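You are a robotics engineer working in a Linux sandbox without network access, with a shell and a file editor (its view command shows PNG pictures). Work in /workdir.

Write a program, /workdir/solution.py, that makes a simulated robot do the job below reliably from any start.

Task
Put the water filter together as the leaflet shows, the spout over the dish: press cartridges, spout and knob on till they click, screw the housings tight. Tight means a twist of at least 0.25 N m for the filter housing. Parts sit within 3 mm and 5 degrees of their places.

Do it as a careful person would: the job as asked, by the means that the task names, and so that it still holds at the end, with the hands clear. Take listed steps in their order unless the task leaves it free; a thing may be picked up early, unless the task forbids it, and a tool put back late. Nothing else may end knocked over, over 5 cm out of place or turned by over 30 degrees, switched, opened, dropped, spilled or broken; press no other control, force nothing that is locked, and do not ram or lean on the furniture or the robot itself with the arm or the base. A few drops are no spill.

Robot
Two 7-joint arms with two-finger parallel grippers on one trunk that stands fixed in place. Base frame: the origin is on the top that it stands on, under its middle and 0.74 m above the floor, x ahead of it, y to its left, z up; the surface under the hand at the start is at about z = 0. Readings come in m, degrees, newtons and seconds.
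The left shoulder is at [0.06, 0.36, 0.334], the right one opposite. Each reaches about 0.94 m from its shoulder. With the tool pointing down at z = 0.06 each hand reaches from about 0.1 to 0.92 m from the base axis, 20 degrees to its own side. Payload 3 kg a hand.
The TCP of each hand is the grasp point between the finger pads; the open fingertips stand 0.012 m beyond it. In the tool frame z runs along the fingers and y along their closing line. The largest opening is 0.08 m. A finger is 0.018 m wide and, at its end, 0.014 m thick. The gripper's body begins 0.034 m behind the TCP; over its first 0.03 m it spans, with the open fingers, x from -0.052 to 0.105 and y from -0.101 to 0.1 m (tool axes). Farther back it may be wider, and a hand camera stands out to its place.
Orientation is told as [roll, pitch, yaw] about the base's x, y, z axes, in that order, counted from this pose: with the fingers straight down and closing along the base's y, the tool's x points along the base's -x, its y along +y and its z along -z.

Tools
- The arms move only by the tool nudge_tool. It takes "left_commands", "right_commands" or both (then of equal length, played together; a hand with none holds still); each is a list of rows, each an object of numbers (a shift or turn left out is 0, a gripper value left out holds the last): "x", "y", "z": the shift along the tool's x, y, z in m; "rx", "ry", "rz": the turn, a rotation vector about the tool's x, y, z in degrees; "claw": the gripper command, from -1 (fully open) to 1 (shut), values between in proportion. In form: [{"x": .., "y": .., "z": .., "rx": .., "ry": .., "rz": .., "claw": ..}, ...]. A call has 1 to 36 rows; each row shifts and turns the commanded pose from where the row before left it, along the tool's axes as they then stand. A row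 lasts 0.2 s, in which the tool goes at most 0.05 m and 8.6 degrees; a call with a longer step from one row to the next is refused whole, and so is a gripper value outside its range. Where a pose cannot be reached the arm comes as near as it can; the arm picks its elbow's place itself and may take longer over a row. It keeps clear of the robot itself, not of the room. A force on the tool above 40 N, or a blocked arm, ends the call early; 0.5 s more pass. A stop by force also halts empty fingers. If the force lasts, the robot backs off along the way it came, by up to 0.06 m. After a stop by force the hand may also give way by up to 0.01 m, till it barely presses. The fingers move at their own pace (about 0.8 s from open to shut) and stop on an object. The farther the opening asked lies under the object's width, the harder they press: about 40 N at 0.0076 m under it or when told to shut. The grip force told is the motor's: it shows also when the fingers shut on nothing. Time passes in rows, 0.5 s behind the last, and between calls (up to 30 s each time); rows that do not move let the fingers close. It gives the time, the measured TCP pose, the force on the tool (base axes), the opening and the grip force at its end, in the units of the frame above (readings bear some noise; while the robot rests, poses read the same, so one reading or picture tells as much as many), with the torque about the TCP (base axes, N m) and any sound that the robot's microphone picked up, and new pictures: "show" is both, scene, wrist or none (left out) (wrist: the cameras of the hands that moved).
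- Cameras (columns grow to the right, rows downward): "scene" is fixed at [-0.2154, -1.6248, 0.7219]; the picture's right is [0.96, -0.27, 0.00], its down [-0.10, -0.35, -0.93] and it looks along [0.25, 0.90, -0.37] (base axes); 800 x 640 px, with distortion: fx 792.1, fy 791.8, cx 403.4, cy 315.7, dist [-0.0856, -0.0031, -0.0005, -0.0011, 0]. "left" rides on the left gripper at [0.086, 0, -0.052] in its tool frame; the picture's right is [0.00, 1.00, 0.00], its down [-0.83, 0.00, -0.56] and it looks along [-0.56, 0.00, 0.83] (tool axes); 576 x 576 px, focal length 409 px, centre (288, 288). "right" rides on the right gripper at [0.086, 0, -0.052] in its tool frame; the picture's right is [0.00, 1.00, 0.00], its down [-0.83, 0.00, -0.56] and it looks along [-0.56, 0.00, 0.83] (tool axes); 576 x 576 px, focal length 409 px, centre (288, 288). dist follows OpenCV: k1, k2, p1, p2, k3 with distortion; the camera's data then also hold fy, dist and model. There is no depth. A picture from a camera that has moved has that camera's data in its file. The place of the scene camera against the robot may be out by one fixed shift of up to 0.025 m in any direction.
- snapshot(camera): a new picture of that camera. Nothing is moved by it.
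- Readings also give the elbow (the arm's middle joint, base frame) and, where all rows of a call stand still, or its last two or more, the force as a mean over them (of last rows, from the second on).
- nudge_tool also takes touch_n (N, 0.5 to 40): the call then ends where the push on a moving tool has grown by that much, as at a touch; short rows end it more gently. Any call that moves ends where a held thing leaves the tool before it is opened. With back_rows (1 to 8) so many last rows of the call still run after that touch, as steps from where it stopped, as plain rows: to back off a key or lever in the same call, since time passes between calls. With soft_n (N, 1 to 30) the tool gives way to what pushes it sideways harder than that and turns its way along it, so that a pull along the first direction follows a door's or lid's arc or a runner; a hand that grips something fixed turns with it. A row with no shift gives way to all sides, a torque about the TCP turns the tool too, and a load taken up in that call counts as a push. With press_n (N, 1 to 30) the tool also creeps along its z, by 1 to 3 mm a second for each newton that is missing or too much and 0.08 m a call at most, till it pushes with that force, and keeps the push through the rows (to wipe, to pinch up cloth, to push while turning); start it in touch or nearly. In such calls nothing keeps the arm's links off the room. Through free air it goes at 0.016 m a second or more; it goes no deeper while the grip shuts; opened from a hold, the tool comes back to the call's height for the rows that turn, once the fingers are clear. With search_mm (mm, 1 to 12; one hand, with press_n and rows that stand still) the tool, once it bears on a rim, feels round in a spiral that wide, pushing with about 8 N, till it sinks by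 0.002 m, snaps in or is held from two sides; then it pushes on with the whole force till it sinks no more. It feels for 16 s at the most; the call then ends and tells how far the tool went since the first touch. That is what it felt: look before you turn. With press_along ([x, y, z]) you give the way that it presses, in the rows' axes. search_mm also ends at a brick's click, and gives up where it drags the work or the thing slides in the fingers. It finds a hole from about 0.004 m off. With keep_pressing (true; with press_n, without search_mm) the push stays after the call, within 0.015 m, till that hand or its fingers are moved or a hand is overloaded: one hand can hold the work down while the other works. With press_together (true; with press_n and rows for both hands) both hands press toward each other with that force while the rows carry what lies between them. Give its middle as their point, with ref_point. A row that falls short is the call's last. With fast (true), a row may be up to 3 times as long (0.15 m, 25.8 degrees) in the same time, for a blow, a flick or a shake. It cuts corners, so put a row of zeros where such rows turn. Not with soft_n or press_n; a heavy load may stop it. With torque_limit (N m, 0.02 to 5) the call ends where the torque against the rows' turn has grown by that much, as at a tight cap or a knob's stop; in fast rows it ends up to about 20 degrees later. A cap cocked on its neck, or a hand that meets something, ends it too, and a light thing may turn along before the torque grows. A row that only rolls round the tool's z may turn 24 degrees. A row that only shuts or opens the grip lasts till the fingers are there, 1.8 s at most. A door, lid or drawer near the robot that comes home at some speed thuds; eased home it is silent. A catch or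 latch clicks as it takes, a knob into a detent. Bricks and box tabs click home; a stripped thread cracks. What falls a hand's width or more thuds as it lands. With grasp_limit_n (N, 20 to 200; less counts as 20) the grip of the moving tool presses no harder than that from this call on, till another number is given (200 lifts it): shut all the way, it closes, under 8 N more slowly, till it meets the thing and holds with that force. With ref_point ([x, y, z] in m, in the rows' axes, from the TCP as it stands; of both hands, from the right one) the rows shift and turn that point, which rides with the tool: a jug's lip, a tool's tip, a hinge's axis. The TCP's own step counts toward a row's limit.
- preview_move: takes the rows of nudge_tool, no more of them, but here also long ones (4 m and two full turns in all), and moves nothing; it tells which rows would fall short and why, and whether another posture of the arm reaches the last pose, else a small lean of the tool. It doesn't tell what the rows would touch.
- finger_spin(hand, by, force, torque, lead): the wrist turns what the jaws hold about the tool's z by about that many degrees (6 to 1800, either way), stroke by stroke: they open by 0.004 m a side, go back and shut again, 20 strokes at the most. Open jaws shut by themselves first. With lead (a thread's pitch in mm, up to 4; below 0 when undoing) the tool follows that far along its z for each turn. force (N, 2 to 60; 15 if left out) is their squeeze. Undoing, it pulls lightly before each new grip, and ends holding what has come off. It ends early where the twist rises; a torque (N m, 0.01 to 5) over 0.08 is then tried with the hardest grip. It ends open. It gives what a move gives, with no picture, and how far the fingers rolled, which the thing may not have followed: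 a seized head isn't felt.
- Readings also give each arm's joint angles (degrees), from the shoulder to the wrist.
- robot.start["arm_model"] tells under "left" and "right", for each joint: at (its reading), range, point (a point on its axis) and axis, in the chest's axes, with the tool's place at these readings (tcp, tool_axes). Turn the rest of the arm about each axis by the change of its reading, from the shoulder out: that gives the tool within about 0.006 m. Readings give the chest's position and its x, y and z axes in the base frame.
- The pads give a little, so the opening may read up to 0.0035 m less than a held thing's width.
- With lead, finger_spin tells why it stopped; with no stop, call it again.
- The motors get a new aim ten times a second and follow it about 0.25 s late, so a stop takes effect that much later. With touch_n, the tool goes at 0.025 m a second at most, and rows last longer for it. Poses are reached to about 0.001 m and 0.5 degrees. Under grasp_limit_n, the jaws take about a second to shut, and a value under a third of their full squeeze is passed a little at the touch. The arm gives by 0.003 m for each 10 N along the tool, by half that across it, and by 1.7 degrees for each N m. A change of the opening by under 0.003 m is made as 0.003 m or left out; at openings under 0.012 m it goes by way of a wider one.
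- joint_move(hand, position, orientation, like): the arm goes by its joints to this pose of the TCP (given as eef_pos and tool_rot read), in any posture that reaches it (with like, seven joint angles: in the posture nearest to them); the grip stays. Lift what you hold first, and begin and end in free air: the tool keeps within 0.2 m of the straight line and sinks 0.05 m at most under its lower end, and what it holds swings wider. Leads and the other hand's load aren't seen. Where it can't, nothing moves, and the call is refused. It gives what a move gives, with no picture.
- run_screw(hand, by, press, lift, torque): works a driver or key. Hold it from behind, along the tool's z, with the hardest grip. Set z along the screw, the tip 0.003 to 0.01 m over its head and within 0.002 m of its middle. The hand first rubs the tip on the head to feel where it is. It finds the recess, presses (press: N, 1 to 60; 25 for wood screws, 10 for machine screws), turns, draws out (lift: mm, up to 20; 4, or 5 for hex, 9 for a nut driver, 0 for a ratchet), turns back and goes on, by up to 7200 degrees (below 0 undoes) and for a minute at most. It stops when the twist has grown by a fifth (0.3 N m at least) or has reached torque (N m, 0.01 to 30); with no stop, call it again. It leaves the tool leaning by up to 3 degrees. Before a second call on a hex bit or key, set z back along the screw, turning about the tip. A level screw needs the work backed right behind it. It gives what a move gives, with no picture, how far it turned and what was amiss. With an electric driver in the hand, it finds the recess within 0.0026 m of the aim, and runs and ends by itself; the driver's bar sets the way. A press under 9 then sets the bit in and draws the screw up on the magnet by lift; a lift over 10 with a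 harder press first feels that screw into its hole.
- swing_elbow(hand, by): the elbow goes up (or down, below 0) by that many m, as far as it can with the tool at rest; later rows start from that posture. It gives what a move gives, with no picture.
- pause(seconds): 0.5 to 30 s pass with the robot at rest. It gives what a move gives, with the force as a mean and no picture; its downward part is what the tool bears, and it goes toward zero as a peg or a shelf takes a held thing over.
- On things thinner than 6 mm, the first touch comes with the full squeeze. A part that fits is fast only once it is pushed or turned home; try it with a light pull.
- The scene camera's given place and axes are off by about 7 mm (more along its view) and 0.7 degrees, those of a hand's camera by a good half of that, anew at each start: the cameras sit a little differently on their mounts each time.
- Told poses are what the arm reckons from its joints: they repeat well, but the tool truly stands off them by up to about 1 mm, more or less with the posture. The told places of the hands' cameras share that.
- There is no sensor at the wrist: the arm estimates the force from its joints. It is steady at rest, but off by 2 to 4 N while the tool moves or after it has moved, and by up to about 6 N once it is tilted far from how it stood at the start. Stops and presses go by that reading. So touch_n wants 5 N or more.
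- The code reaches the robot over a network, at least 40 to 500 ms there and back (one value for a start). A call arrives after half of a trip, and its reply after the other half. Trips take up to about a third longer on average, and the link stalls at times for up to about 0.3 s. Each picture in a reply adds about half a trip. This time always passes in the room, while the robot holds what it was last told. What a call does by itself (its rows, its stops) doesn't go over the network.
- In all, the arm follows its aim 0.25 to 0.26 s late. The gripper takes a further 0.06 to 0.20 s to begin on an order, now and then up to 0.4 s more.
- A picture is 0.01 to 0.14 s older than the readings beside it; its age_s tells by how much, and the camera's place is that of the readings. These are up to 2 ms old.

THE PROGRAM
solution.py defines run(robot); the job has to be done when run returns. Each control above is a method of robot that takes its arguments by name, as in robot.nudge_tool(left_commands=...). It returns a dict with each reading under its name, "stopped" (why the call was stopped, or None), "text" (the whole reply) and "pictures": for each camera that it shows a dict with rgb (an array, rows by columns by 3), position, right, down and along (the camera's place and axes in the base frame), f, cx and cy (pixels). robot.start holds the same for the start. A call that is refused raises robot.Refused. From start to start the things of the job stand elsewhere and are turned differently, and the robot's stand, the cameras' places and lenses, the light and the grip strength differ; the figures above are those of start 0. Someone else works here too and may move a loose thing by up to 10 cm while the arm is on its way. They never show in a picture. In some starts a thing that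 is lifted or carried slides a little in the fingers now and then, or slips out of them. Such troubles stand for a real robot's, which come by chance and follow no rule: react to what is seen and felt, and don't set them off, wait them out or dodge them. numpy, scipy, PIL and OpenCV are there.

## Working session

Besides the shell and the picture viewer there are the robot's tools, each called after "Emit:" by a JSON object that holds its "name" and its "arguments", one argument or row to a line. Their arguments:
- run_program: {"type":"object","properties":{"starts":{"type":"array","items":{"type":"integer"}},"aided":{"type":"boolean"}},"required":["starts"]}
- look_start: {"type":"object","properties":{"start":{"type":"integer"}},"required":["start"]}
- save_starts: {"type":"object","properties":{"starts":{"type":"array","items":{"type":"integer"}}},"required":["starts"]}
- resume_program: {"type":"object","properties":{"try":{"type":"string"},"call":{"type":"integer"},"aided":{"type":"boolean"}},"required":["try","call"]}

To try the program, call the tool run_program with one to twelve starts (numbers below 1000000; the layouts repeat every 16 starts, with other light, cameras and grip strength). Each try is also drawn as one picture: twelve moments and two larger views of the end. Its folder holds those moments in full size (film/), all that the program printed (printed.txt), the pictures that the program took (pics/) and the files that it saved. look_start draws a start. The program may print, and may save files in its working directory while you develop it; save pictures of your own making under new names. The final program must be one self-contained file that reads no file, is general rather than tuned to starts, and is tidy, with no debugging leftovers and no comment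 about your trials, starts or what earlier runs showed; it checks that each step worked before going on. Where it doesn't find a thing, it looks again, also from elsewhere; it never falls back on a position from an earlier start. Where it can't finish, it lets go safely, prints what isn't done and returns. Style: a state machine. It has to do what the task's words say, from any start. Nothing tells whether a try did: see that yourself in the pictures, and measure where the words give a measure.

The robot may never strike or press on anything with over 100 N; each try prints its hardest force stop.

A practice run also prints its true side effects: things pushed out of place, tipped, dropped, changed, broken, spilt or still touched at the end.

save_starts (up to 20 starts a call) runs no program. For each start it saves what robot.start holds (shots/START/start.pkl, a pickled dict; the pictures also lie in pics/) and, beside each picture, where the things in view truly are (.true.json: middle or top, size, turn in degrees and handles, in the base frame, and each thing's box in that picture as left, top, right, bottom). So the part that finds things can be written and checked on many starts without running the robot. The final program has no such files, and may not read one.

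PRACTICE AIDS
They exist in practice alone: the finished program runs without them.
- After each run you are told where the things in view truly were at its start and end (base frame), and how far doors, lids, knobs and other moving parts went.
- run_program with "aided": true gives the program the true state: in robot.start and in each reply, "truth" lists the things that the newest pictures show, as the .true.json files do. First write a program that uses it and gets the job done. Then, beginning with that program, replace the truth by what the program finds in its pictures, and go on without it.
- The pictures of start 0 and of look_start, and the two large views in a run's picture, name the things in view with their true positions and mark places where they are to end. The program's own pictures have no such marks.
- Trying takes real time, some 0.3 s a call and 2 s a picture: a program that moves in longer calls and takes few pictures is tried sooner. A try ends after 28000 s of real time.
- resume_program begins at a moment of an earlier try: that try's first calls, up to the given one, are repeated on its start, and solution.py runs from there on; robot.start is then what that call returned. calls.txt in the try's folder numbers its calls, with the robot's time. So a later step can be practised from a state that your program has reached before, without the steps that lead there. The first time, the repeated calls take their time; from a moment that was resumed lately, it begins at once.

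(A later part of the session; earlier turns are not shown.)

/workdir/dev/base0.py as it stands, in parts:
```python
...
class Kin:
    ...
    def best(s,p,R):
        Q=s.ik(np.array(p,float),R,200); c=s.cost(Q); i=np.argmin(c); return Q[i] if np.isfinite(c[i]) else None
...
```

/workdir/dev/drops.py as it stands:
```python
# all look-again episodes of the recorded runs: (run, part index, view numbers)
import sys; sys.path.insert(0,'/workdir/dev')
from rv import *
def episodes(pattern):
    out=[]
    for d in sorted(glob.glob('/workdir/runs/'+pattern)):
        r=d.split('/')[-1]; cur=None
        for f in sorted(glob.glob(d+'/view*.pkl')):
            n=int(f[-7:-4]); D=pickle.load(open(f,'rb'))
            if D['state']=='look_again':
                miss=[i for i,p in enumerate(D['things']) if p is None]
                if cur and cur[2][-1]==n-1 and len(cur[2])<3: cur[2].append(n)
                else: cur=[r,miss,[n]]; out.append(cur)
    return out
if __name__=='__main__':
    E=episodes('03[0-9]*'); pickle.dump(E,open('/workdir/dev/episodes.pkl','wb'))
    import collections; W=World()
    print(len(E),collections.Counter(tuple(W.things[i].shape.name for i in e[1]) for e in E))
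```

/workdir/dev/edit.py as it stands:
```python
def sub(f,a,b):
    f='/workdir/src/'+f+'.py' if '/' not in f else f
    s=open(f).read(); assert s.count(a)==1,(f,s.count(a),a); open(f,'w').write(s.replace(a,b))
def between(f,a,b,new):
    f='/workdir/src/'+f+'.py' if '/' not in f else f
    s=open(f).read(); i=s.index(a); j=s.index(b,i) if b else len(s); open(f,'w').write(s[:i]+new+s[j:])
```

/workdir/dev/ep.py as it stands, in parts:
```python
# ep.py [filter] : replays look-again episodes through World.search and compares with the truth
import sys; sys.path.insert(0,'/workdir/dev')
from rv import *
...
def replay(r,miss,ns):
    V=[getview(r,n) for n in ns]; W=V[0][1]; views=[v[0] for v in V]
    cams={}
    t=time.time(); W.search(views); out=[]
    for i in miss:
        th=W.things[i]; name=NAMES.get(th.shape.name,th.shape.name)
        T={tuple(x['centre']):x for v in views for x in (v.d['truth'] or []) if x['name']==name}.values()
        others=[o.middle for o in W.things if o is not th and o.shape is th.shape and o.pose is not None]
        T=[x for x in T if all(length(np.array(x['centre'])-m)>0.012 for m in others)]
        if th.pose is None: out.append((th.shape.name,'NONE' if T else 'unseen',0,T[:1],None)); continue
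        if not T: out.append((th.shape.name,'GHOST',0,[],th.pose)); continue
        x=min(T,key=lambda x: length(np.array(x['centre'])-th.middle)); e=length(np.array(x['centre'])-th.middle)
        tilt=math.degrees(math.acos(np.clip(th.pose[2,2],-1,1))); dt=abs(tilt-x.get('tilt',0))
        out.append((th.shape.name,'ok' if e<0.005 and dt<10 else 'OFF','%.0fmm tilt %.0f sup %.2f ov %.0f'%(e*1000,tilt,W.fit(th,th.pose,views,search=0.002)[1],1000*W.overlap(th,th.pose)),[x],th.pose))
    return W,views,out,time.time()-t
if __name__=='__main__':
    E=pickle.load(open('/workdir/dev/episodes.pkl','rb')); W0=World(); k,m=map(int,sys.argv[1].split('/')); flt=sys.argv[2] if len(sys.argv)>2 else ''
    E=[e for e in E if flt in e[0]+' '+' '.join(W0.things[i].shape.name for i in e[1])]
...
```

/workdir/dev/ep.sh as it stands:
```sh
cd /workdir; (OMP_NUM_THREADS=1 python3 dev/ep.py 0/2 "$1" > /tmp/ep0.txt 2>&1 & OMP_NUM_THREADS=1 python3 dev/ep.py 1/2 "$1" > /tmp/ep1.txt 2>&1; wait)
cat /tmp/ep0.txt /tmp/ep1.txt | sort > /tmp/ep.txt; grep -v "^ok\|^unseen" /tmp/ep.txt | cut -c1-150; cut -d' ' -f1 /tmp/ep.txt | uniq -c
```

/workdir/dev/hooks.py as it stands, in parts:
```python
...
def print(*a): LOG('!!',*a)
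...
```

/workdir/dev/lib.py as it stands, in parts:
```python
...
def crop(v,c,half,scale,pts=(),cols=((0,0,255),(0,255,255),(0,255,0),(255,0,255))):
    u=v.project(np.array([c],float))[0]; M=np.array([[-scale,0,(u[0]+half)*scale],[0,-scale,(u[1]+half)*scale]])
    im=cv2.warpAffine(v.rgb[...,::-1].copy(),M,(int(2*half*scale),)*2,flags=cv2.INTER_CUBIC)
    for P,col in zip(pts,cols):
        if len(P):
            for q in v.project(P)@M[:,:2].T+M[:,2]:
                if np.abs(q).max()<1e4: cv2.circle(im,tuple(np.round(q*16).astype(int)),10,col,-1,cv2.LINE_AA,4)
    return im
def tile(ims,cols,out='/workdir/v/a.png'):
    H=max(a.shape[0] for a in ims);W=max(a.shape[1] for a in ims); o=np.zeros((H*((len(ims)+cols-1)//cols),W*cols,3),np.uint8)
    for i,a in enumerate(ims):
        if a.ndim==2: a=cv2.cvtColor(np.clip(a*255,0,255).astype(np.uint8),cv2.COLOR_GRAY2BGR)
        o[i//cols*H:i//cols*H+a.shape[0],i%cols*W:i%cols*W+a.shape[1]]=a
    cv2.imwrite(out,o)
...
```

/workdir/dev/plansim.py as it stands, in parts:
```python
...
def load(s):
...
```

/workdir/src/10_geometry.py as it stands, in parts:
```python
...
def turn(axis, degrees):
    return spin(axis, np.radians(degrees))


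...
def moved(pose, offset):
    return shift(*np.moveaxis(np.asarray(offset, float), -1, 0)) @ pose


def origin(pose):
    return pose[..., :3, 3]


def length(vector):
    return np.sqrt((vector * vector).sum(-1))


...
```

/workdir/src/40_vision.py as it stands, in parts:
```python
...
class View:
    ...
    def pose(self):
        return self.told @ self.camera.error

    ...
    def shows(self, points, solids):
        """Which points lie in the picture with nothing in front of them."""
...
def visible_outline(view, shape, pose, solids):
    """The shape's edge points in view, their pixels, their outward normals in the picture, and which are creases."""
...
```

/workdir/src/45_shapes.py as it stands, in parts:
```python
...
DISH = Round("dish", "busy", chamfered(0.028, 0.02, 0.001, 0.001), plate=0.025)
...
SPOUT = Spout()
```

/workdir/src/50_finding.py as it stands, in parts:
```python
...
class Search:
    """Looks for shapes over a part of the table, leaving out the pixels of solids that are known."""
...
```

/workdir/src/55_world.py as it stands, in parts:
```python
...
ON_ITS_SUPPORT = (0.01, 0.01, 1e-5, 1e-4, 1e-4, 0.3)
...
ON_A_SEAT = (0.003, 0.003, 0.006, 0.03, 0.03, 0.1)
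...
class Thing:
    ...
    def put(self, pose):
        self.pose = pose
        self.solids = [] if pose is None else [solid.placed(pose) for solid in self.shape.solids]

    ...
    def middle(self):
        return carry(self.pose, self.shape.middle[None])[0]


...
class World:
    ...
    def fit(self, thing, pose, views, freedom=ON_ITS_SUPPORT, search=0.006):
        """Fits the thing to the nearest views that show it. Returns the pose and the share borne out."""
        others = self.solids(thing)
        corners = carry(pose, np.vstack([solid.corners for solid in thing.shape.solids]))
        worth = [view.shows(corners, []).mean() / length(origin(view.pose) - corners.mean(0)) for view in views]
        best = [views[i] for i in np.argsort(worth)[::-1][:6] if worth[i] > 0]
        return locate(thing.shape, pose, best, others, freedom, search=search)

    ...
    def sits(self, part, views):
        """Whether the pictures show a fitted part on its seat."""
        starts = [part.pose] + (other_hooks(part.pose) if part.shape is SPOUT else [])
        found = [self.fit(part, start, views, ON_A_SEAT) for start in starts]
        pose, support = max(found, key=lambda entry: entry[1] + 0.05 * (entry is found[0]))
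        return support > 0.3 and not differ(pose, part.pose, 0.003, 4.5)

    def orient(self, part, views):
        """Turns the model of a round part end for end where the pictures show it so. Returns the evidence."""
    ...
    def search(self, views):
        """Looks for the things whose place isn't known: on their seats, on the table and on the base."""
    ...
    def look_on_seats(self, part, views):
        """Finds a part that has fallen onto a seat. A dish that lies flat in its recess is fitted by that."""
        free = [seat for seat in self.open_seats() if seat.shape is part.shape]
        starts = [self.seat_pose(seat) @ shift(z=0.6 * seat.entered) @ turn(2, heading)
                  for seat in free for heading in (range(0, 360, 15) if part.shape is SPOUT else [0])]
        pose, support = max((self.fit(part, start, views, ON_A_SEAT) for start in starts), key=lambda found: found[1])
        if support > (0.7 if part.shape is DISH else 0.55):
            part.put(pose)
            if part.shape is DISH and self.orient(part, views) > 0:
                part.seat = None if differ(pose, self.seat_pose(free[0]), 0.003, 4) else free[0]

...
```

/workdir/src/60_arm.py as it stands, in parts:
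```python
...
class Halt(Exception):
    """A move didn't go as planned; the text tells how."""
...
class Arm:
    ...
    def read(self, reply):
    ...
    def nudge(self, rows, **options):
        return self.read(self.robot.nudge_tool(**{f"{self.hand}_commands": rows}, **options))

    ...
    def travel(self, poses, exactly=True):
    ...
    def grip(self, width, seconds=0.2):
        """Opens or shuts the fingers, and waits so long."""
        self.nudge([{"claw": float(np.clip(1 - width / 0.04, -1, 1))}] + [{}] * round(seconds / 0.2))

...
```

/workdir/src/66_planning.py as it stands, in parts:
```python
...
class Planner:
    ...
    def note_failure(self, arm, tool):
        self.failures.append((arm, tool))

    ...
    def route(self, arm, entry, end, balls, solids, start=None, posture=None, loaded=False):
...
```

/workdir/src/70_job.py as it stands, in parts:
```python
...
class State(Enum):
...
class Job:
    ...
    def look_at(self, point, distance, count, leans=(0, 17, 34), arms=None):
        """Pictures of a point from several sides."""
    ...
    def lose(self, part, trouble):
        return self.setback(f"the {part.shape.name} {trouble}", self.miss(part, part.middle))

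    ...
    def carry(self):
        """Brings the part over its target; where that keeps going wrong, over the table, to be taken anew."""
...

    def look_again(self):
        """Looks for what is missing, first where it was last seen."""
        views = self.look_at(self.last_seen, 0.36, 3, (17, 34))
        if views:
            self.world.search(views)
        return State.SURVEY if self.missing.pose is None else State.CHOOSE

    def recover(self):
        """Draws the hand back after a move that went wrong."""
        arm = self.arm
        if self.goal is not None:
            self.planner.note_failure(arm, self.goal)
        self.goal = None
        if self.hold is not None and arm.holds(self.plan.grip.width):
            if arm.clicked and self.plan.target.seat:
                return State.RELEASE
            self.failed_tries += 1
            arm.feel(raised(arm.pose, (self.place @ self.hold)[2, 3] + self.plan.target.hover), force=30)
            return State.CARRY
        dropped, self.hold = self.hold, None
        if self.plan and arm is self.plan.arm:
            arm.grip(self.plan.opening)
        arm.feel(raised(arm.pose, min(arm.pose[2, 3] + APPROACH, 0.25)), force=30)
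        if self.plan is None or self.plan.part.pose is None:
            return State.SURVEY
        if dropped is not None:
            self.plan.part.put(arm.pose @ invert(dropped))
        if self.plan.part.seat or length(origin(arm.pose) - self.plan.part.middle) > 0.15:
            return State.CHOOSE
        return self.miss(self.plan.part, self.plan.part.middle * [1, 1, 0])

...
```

View /workdir/v/a.png

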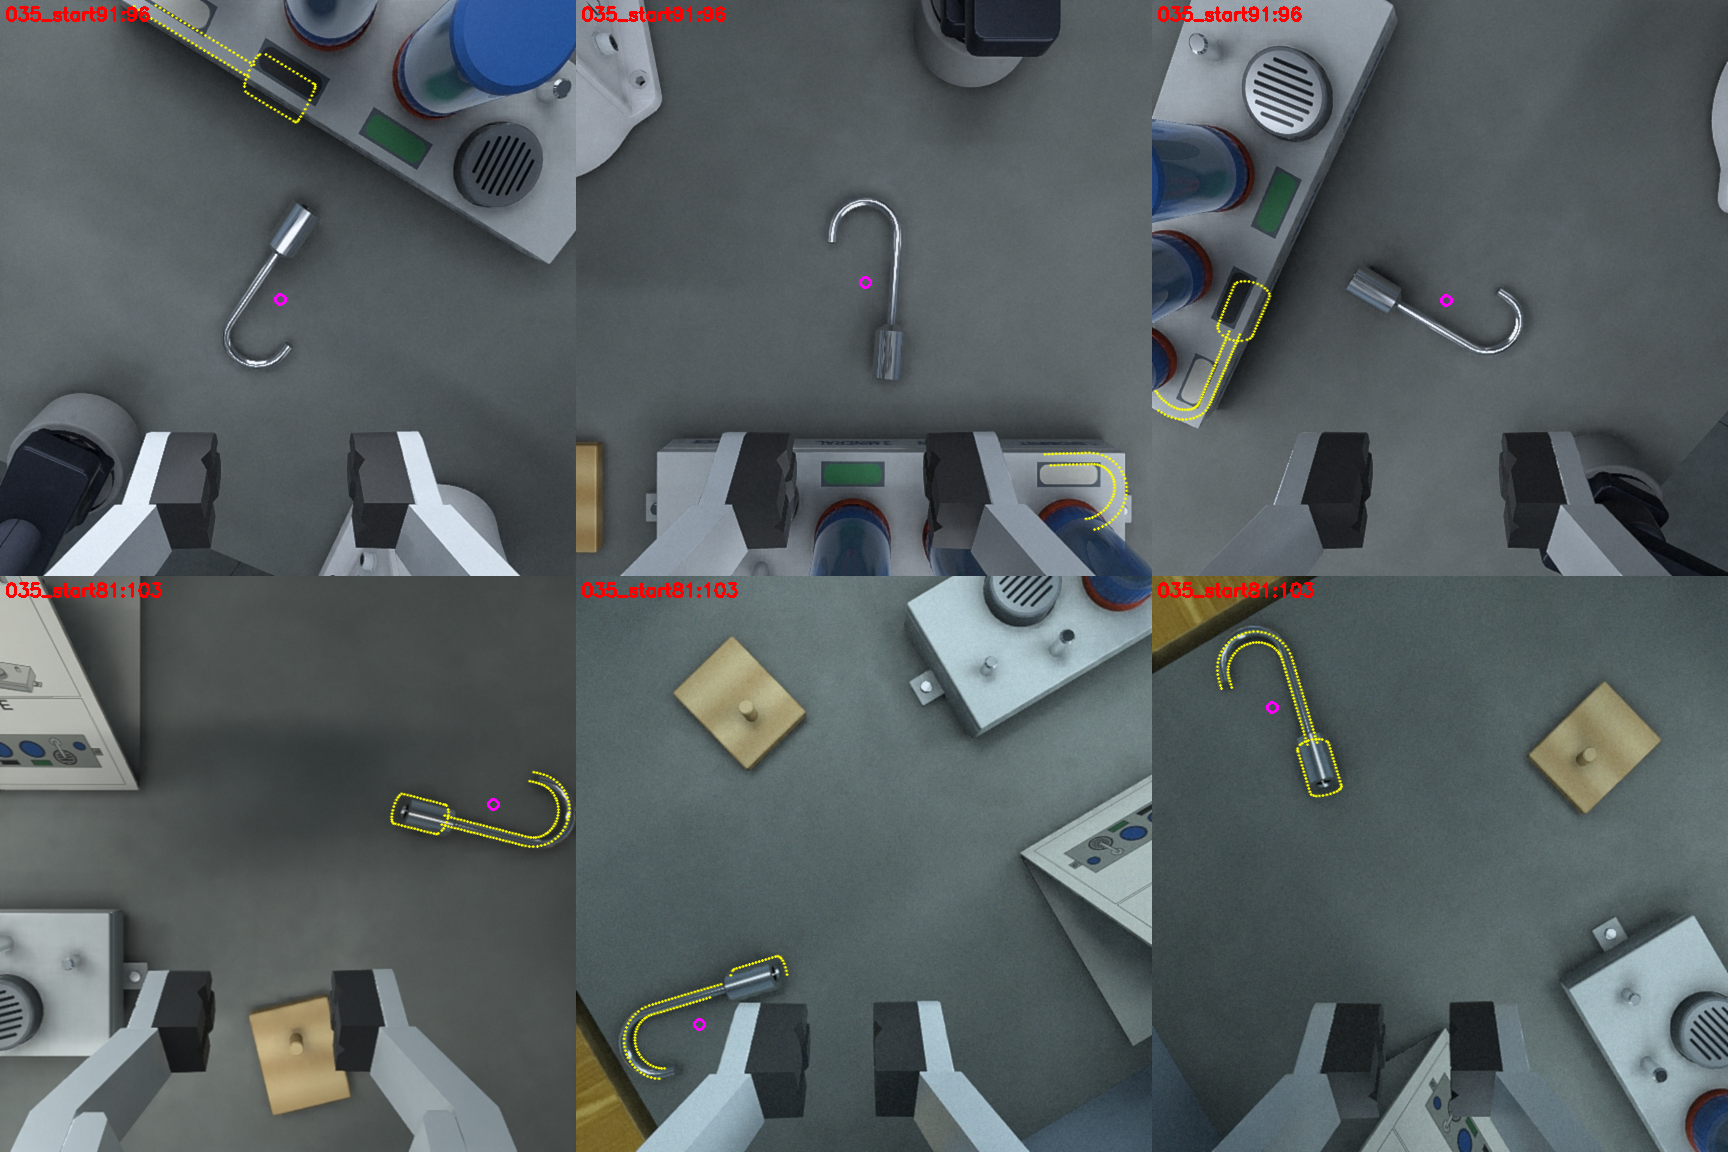

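```bash
cd /workdir; cat > /tmp/t6.py <<'E'
import sys; sys.path.insert(0,'/workdir/dev')
from ep import *
E=pickle.load(open('/workdir/dev/episodes.pkl','rb'))
_s=World.settle
def s(self,th,pose,views):
    r=_s(self,th,pose,views); c=lambda P: carry(P,th.shape.middle[None])[0].round(3)
    print('   settle',c(pose),pose[:3,2].round(2),'->',c(r[0]),r[0][:3,2].round(2),'sup %.2f'%r[1]); return r
World.settle=s
_g=Search.guesses
def g(self,shape,lie,h,n):
    r=_g(self,shape,lie,h,n); print('  guesses z%.3f'%lie[2,3],[('%.2f'%a,carry(p,shape.middle[None])[0,:2].round(3).tolist()) for a,p in r]); return r
Search.guesses=g
for a in sys.argv[1:]:
    r,n=a.split(':'); e=[e for e in E if e[0]==r and e[2][0]==int(n)][0]
    print(a); W,views,out,_=replay(*e); print(out[0][:4])
E
cp /tmp/t6.py dev/epd.py; python3 dev/epd.py 035_start91:96 035_start81:103 035_start80:41 | cut -c1-200
```

```text
035_start91:96
  guesses z0.013 [('0.57', [0.213, -0.044]), ('0.54', [0.216, -0.074]), ('0.46', [0.214, -0.109])]
  guesses z0.013 [('0.88', [0.223, -0.089]), ('0.41', [0.195, -0.092]), ('0.40', [0.249, -0.044])]
  guesses z0.000 [('0.37', [0.186, -0.077]), ('0.31', [0.268, -0.059]), ('0.28', [0.174, -0.097])]
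   settle [ 0.223 -0.089  0.008] [-0.99  0.09 -0.06] -> [ 0.222 -0.089  0.008] [-1.    0.08 -0.06] sup 0.32
  guesses z0.043 [('0.52', [0.328, -0.164]), ('0.52', [0.376, 0.049]), ('0.50', [0.376, -0.023])]
  guesses z0.043 [('0.53', [0.376, -0.185]), ('0.52', [0.376, -0.152]), ('0.48', [0.328, -0.032])]
  guesses z0.030 [('0.40', [0.337, -0.113]), ('0.36', [0.334, -0.008]), ('0.35', [0.343, -0.005])]
   settle [ 0.376 -0.185  0.038] [ 0.   -1.   -0.06] -> [ 0.371 -0.186  0.038] [ 0.01 -1.   -0.06] sup 0.28
   settle [ 0.328 -0.164  0.038] [ 0.   -1.   -0.06] -> [ 0.332 -0.165  0.038] [-0.01 -1.   -0.06] sup 0.19
   settle [0.376 0.049 0.038] [-0.    1.   -0.06] -> [0.38  0.042 0.034] [-0.    1.   -0.07] sup 0.44
   settle [ 0.376 -0.152  0.038] [ 0.   -1.   -0.06] -> [ 0.379 -0.157  0.037] [-0.01 -1.   -0.07] sup 0.24
('spout', 'OFF', '209mm tilt 94 sup 0.43 ov 8', [{'name': 'spout', 'centre': [0.219, -0.09, 0.01], 'size': [0.026, 0.073, 0.15], 'yaw': -154.0, 'tilt': 94, 'foot_top_z': [-0.01, 0.029]}])
035_start81:103
  guesses z0.013 [('0.38', [0.516, -0.458]), ('0.35', [0.365, -0.318]), ('0.32', [0.593, -0.104])]
  guesses z0.013 [('0.38', [0.562, -0.47]), ('0.32', [0.365, -0.367]), ('0.32', [0.545, -0.104])]
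  guesses z0.000 [('0.40', [0.533, -0.395]), ('0.38', [0.527, -0.44]), ('0.38', [0.419, -0.32])]
   settle [ 0.533 -0.395  0.075] [0. 0. 1.] -> [ 0.536 -0.397  0.075] [-0.  0.  1.] sup 0.21
   settle [ 0.527 -0.44   0.075] [0. 0. 1.] -> [ 0.527 -0.437  0.075] [-0.  0.  1.] sup 0.21
   settle [ 0.419 -0.32   0.075] [0. 0. 1.] -> [ 0.413 -0.313  0.081] [ 0.07 -0.01  1.  ] sup 0.24
   settle [ 0.516 -0.458  0.008] [-0.26 -0.96 -0.06] -> [ 0.561 -0.472  0.008] [-0.23 -0.97 -0.06] sup 0.51
('spout', 'OFF', '6mm tilt 94 sup 0.50 ov 2', [{'name': 'spout', 'centre': [0.559, -0.477, 0.01], 'size': [0.026, 0.073, 0.15], 'yaw': -73.0, 'tilt': 94, 'foot_top_z': [-0.01, 0.029]}])
035_start80:41
  guesses z0.013 [('0.42', [0.366, -0.413]), ('0.41', [0.4, -0.271]), ('0.40', [0.421, -0.261])]
  guesses z0.013 [('0.40', [0.459, -0.29]), ('0.34', [0.357, -0.461]), ('0.33', [0.366, -0.386])]
  guesses z0.000 [('0.61', [0.449, -0.249]), ('0.51', [0.45, -0.242]), ('0.44', [0.47, -0.231])]
   settle [ 0.449 -0.249  0.075] [0. 0. 1.] -> [ 0.447 -0.249  0.075] [-0. -0.  1.] sup 0.16
   settle [ 0.45  -0.242  0.075] [0. 0. 1.] -> [ 0.452 -0.241  0.075] [-0.  0.  1.] sup 0.13
   settle [ 0.47  -0.231  0.075] [0. 0. 1.] -> [ 0.468 -0.232  0.075] [0. 0. 1.] sup 0.16
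   settle [ 0.366 -0.413  0.008] [-1.   -0.   -0.06] -> [ 0.365 -0.407  0.01 ] [-1.   -0.03 -0.05] sup 0.27
  guesses z0.043 [('0.56', [0.334, -0.263]), ('0.48', [0.371, -0.279]), ('0.45', [0.394, -0.24])]
  guesses z0.043 [('0.50', [0.336, -0.236]), ('0.44', [0.407, -0.244]), ('0.44', [0.397, -0.221])]
  guesses z0.030 [('0.48', [0.415, -0.179]), ('0.43', [0.415, -0.197]), ('0.39', [0.415, -0.167])]
   settle [ 0.334 -0.263  0.038] [-0.    1.   -0.06] -> [ 0.336 -0.266  0.038] [-0.04  1.   -0.06] sup 0.19
   settle [ 0.336 -0.236  0.038] [-0.26 -0.96 -0.06] -> [ 0.335 -0.238  0.038] [-0.26 -0.96 -0.06] sup 0.19
   settle [ 0.415 -0.179  0.105] [0. 0. 1.] -> [ 0.415 -0.179  0.105] [-0. -0.  1.] sup 0.22
   settle [ 0.371 -0.279  0.038] [-0.99 -0.09 -0.06] -> [ 0.37  -0.279  0.038] [-0.99 -0.12 -0.06] sup 0.21
('spout', 'NONE', 0, [{'name': 'spout', 'centre': [0.421, -0.254, 0.028], 'size': [0.026, 0.073, 0.15], 'yaw': -129.0, 'tilt': 77, 'foot_top_z': [-0.003, 0.06]}])
```

```bash
cd /workdir; cat > /tmp/t7.py <<'E'
import sys; sys.path.insert(0,'/workdir/dev')
from ep import *
E=pickle.load(open('/workdir/dev/episodes.pkl','rb')); ims=[]
for r,n in (('035_start91',96),('035_start81',103)):
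    e=[e for e in E if e[0]==r and e[2][0]==n][0]
    W,views,out,_=replay(*e); T=out[0][3][0]; sp=W.parts[-1]; best=[]
    lie=SPOUT.lies[1][0]
    for h in np.arange(0,360,2.):
        P=turn(2,h)@lie; P=moved(P,(np.array(T['centre'])-carry(P,SPOUT.middle[None])[0])*[1,1,0])
        best.append((fit(SPOUT,P,views,[],(1e-5,)*6,search=0.001)[1],h,P))
    s,h,P=max(best,key=lambda b:b[0]); print(r,'at truth',s,h,T)
    Q,s=fit(SPOUT,P,views,[],ON_ITS_SUPPORT,search=0.002); print(' fitted',carry(Q,SPOUT.middle[None]).round(4),s)
    for v in views: ims.append(crop(v,T['centre'],110,2.7,[visible_outline(v,SPOUT,Q,[])[0]]))
tile(ims,3)
E
python3 /tmp/t7.py
```

```text
035_start91 at truth 0.35436308 176.0 {'name': 'spout', 'centre': [0.219, -0.09, 0.01], 'size': [0.026, 0.073, 0.15], 'yaw': -154.0, 'tilt': 94, 'foot_top_z': [-0.01, 0.029]}
 fitted [[ 0.2202 -0.09    0.0083]] 0.3774649
035_start81 at truth 0.48383102 256.0 {'name': 'spout', 'centre': [0.559, -0.477, 0.01], 'size': [0.026, 0.073, 0.15], 'yaw': -73.0, 'tilt': 94, 'foot_top_z': [-0.01, 0.029]}
 fitted [[ 0.5592 -0.478   0.0083]] 0.5727966
```

View /workdir/v/a.png

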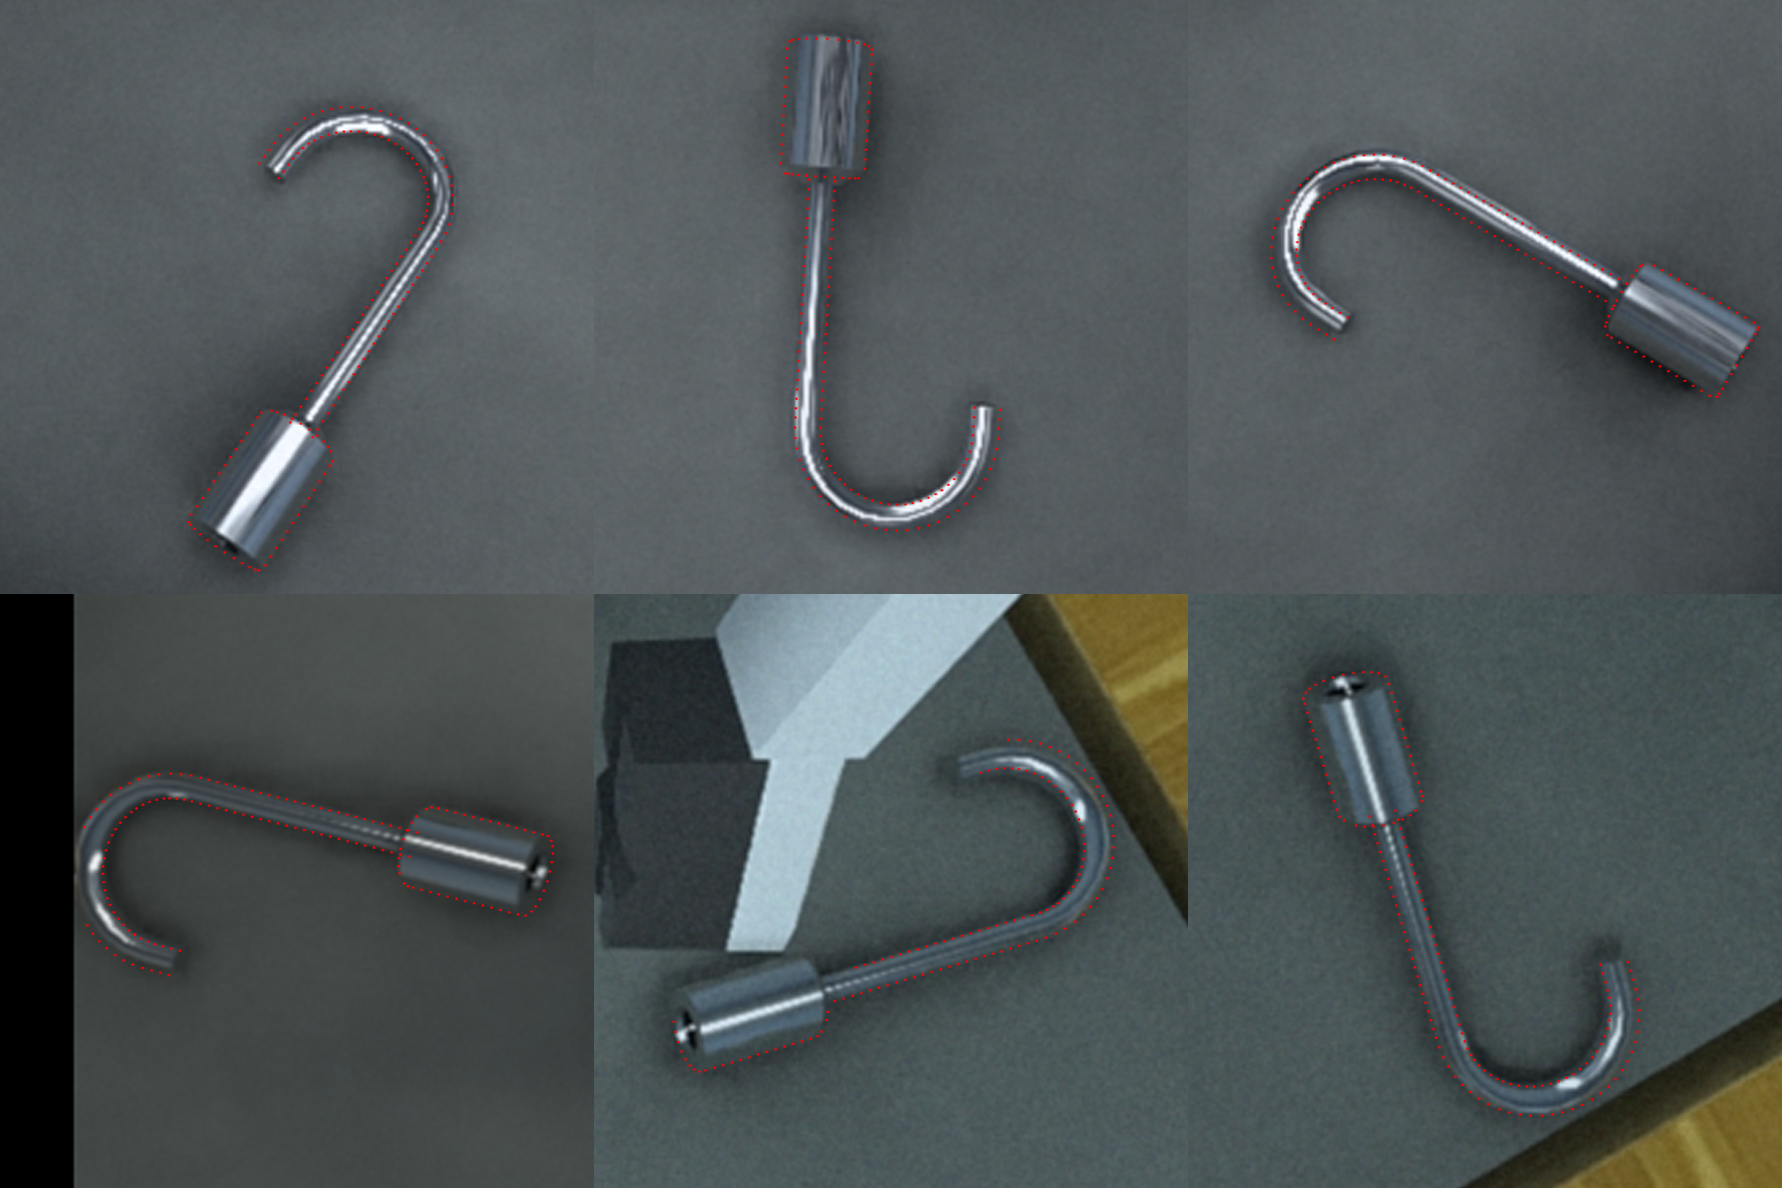

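```bash
cd /workdir; cat > /tmp/t8.py <<'E'
import sys; sys.path.insert(0,'/workdir/dev')
from rv import *
import re,collections
rows=[]; plans=0
for d in sorted(glob.glob('/workdir/runs/03[0-9]*')):
    t=open(d+'/log.txt').read(); plans+=len(re.findall(r'PLAN.*->',t))
    for m in re.finditer(r'Setback: (?:stopped in row (\d+).*left the tool|.* has left the fingers).*\n\s+\(v(\d+) in (\w+)\)',t):
        D=pickle.load(open(d+'/view%03d.pkl'%int(m[2]),'rb')); B=D['things'][0]; name=World().things[D['part']].shape.name
        p=origin(D['tool']); rel=p-origin(B); start=origin(D['things'][D['part']])
        rows.append((name[:5],m[3],round(p[2],2),bool(abs(rel[0])<0.1 and abs(rel[1])<0.22),round(float(length((p-start)[:2])),2)))
print(len(rows),'slips in',plans,'carries'); print(collections.Counter(r[1] for r in rows)); print(collections.Counter(r[0] for r in rows))
print('near base',[(r[0],float(r[2])) for r in rows if r[3]]); print('heights',sorted(float(r[2]) for r in rows)[::4]); print('dist',sorted(r[4] for r in rows)[::4])
E
python3 /tmp/t8.py
```

```text
58 slips in 1178 carries
Counter({'carry': 32, 'grasp': 26})
Counter({'housi': 33, 'green': 6, 'white': 4, 'seal ': 4, 'spout': 4, 'black': 3, 'dish': 3, 'knob': 1})
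near base [('housi', 0.24), ('seal ', 0.09), ('black', 0.08)]
heights [0.05, 0.08, 0.08, 0.08, 0.09, 0.09, 0.09, 0.1, 0.13, 0.16, 0.16, 0.24, 0.24, 0.24, 0.33]
dist [0.0, 0.0, 0.01, 0.02, 0.03, 0.04, 0.05, 0.06, 0.07, 0.08, 0.08, 0.11, 0.14, 0.16, 0.21]
```

```bash
cd /workdir; cat > /tmp/e.py <<'E'
import sys; sys.path.insert(0,'/workdir/dev')
from edit import sub,between
f='70_job'
sub(f,'''        if support < 0.3 or self.replans > 3:
            self.replans = 0
            return self.lose(part, "isn't where it was")
        part.put(pose)
        world.orient(part, [view])
''','''        found_again = part is self.missing and length(part.middle - self.last_seen) < 0.004
        if support < 0.3 and not found_again or self.replans > 3:
            self.replans = 0
            self.planner.note_failure(arm, plan.tool)
            return self.lose(part, "isn't where it was")
        if support >= 0.3:
            part.put(pose)
            world.orient(part, [view])
''')
sub('66_planning','''        costs = np.where((gaps > room)''','''        costs += 8 * np.maximum(points[:, 0] - middle[0] - 0.12, 0)  # From back there a part may roll out of reach.
        costs = np.where((gaps > room)''')
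E
python3 /tmp/e.py; cat dev/build.sh; cat > dev/chaos.py <<'E'
# ---- chaos: lets parts go on purpose, to practise the recovery ----
MOST_SETBACKS=45
_C={'rng':None,'count':{}}
CHANCE={'spout':(0.8,4),'dish':(0.6,2),'knob':(0.6,2),'housing':(0.2,1),'seal ring':(0.3,1)}
_follow=Arm.follow
def follow(self,route,*onward):
    job=_J['job']
    if _C['rng'] is None: _C['rng']=np.random.default_rng(int(abs(self.robot.start['left_eef_pos'][0])*1e4+time.time())%100000)
    if _J['state']!='carry' or route.hop is not None: return _follow(self,route,*onward)
    rng,part=_C['rng'],job.plan.part; p,most=CHANCE.get(part.shape.name,(0.35,2))
    if rng.random()>p or _C['count'].get(id(part),0)>=most: return _follow(self,route,*onward)
    _C['count'][id(part)]=_C['count'].get(id(part),0)+1
    leg=route.legs[0]; rel=np.abs(origin(leg)-origin(job.world.base.pose)); w=0.25+((rel[:,0]<0.12)&(rel[:,1]<0.25))*1.0
    k=rng.choice(len(leg),p=w/w.sum())
    if k: self.travel(leg[:k])
    rows=self.rows(leg[k:k+2]); rows[0]['claw']=float(np.clip(1-(job.plan.grip.width+0.02)/0.04,-1,1))
    self.nudge(rows+[{}]*5); raise Halt('CHAOS %s at %s'%(part.shape.name,(origin(self.pose)-origin(job.world.base.pose)).round(2)))
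Arm.follow=follow
E
time bash dev/ep.sh
```

```text
#!/bin/bash
# build.sh [final | extra dev files...]
cd /workdir; python3 - "$@" <<'P'
import glob,sys
parts=[open(f).read().rstrip('\n')+'\n' for f in sorted(glob.glob('src/*.py'))]
if 'final' not in sys.argv: parts+=[open(f).read() for f in ['dev/hooks.py']+sys.argv[1:]]
open('solution.py','w').write('\n\n'.join(parts))
P
python3 -m py_compile solution.py
NONE 035_start80 41 spout 0 [([0.421, -0.254, 0.028], 77)] 17s
OFF 034_start69 32 housing 295mm tilt 0 sup 0.74 ov 9 [([0.304, 0.449, 0.028], 90)] 0s
OFF 035_start81 103 spout 6mm tilt 94 sup 0.50 ov 2 [([0.559, -0.477, 0.01], 94)] 9s
OFF 035_start83 80 housing 191mm tilt 0 sup 0.66 ov 44 [([0.492, 0.148, 0.028], 90)] 0s
OFF 035_start88 155 dish 10mm tilt 90 sup 0.56 ov -8 [([0.158, -0.187, 0.028], 90)] 7s
OFF 035_start91 96 spout 209mm tilt 94 sup 0.43 ov 8 [([0.219, -0.09, 0.01], 94)] 10s
      1 NONE
      5 OFF
    125 ok
real	1m44.198s
user	2m37.375s
sys	0m2.289s
```

```bash
cd /workdir; python3 dev/epv.py 034_start69:32 035_start83:80 035_start88:155; python3 - <<'E'
import cv2
a=cv2.imread('/workdir/v/a.png'); cv2.imwrite('/workdir/v/a.png',cv2.resize(a,None,fx=0.72,fy=0.72,interpolation=cv2.INTER_AREA))
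E
```

```text
(no output)
```

View /workdir/v/a.png

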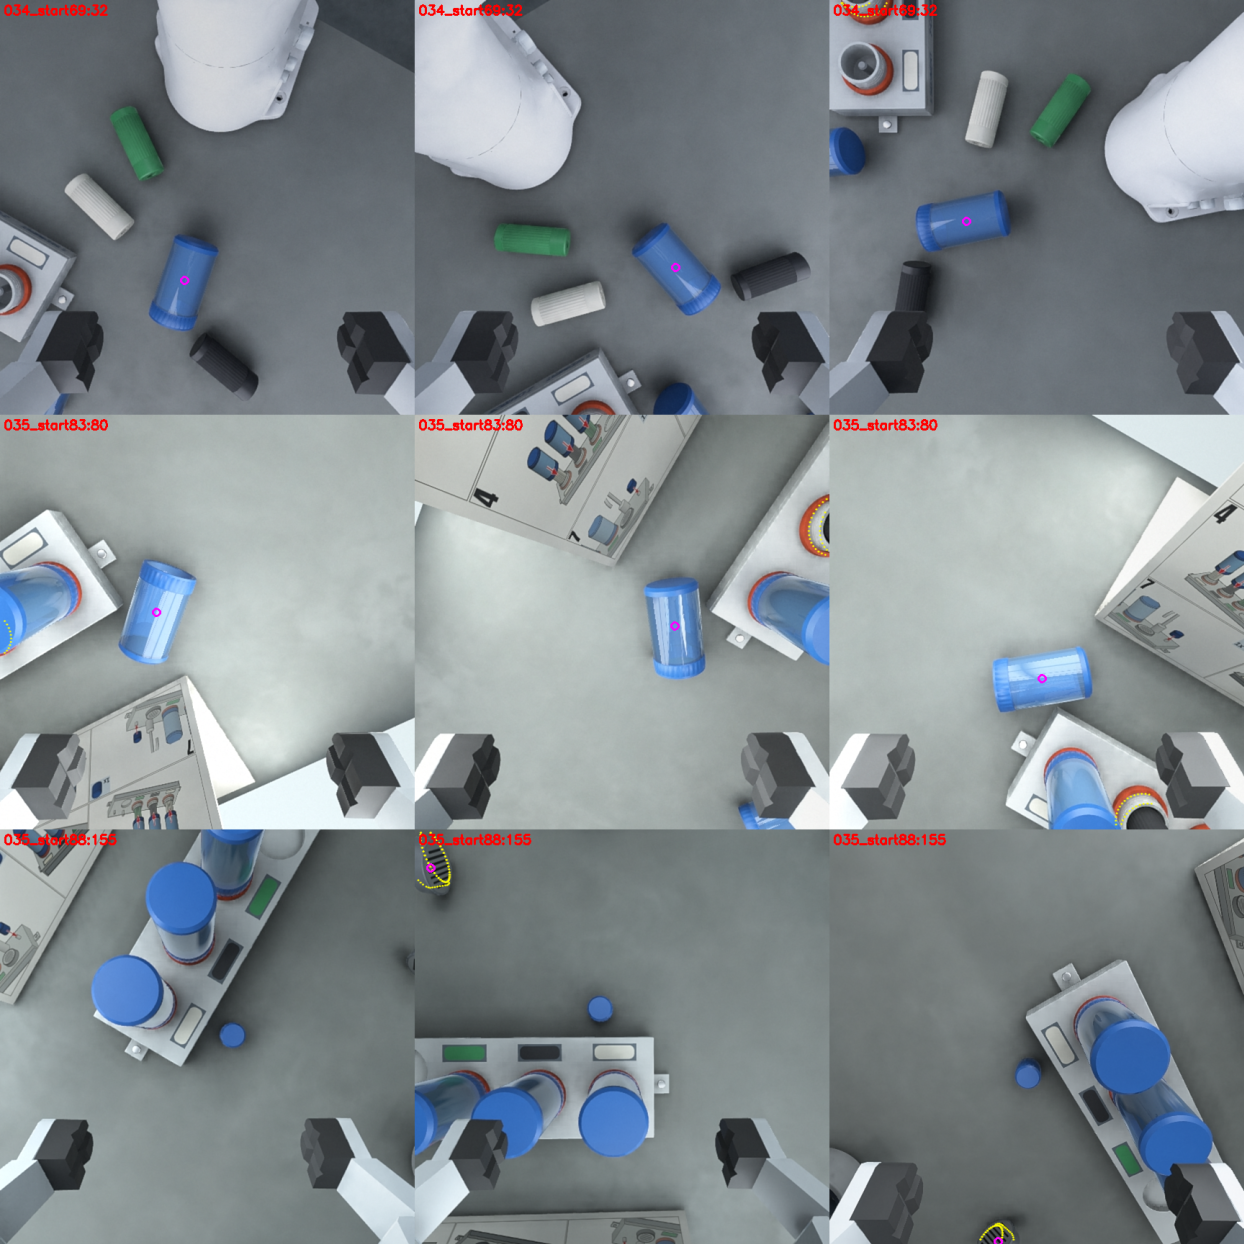

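```bash
cd /workdir; cat > /tmp/e.py <<'E'
import sys; sys.path.insert(0,'/workdir/dev')
from edit import sub,between
between('70_job','    def look_again(self):','    def recover(self):','''    def look_again(self):
        """Looks for what is missing where it was last seen; if it seems to be well off from there, once more there."""
        part, place = self.missing, self.last_seen
        for _ in range(2):
            part.put(None)
            views = self.look_at(place, 0.36, 3, (17, 34))
            if views:
                self.world.search(views)
            if part.pose is None:
                return State.SURVEY
            if part.seat or length((part.middle - place)[:2]) < 0.1:
                break
            place = part.middle
        return State.CHOOSE

''')
sub('55_world','''        pose, support = max((self.fit(part, start, views, ON_A_SEAT) for start in starts), key=lambda found: found[1])
        if support > (0.7 if part.shape is DISH else 0.55):
''','''        found = [self.fit(part, start, views, ON_A_SEAT) for start in starts
                 if any(view.shows(carry(start, part.shape.balls[:, :3]), []).all() for view in views)]
        pose, support = max(found, key=lambda entry: entry[1], default=(None, 0))
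        if support > (0.7 if part.shape is DISH else 0.55):
''')
E
python3 /tmp/e.py; bash dev/build.sh dev/chaos.py
```

```text
(no output)
```

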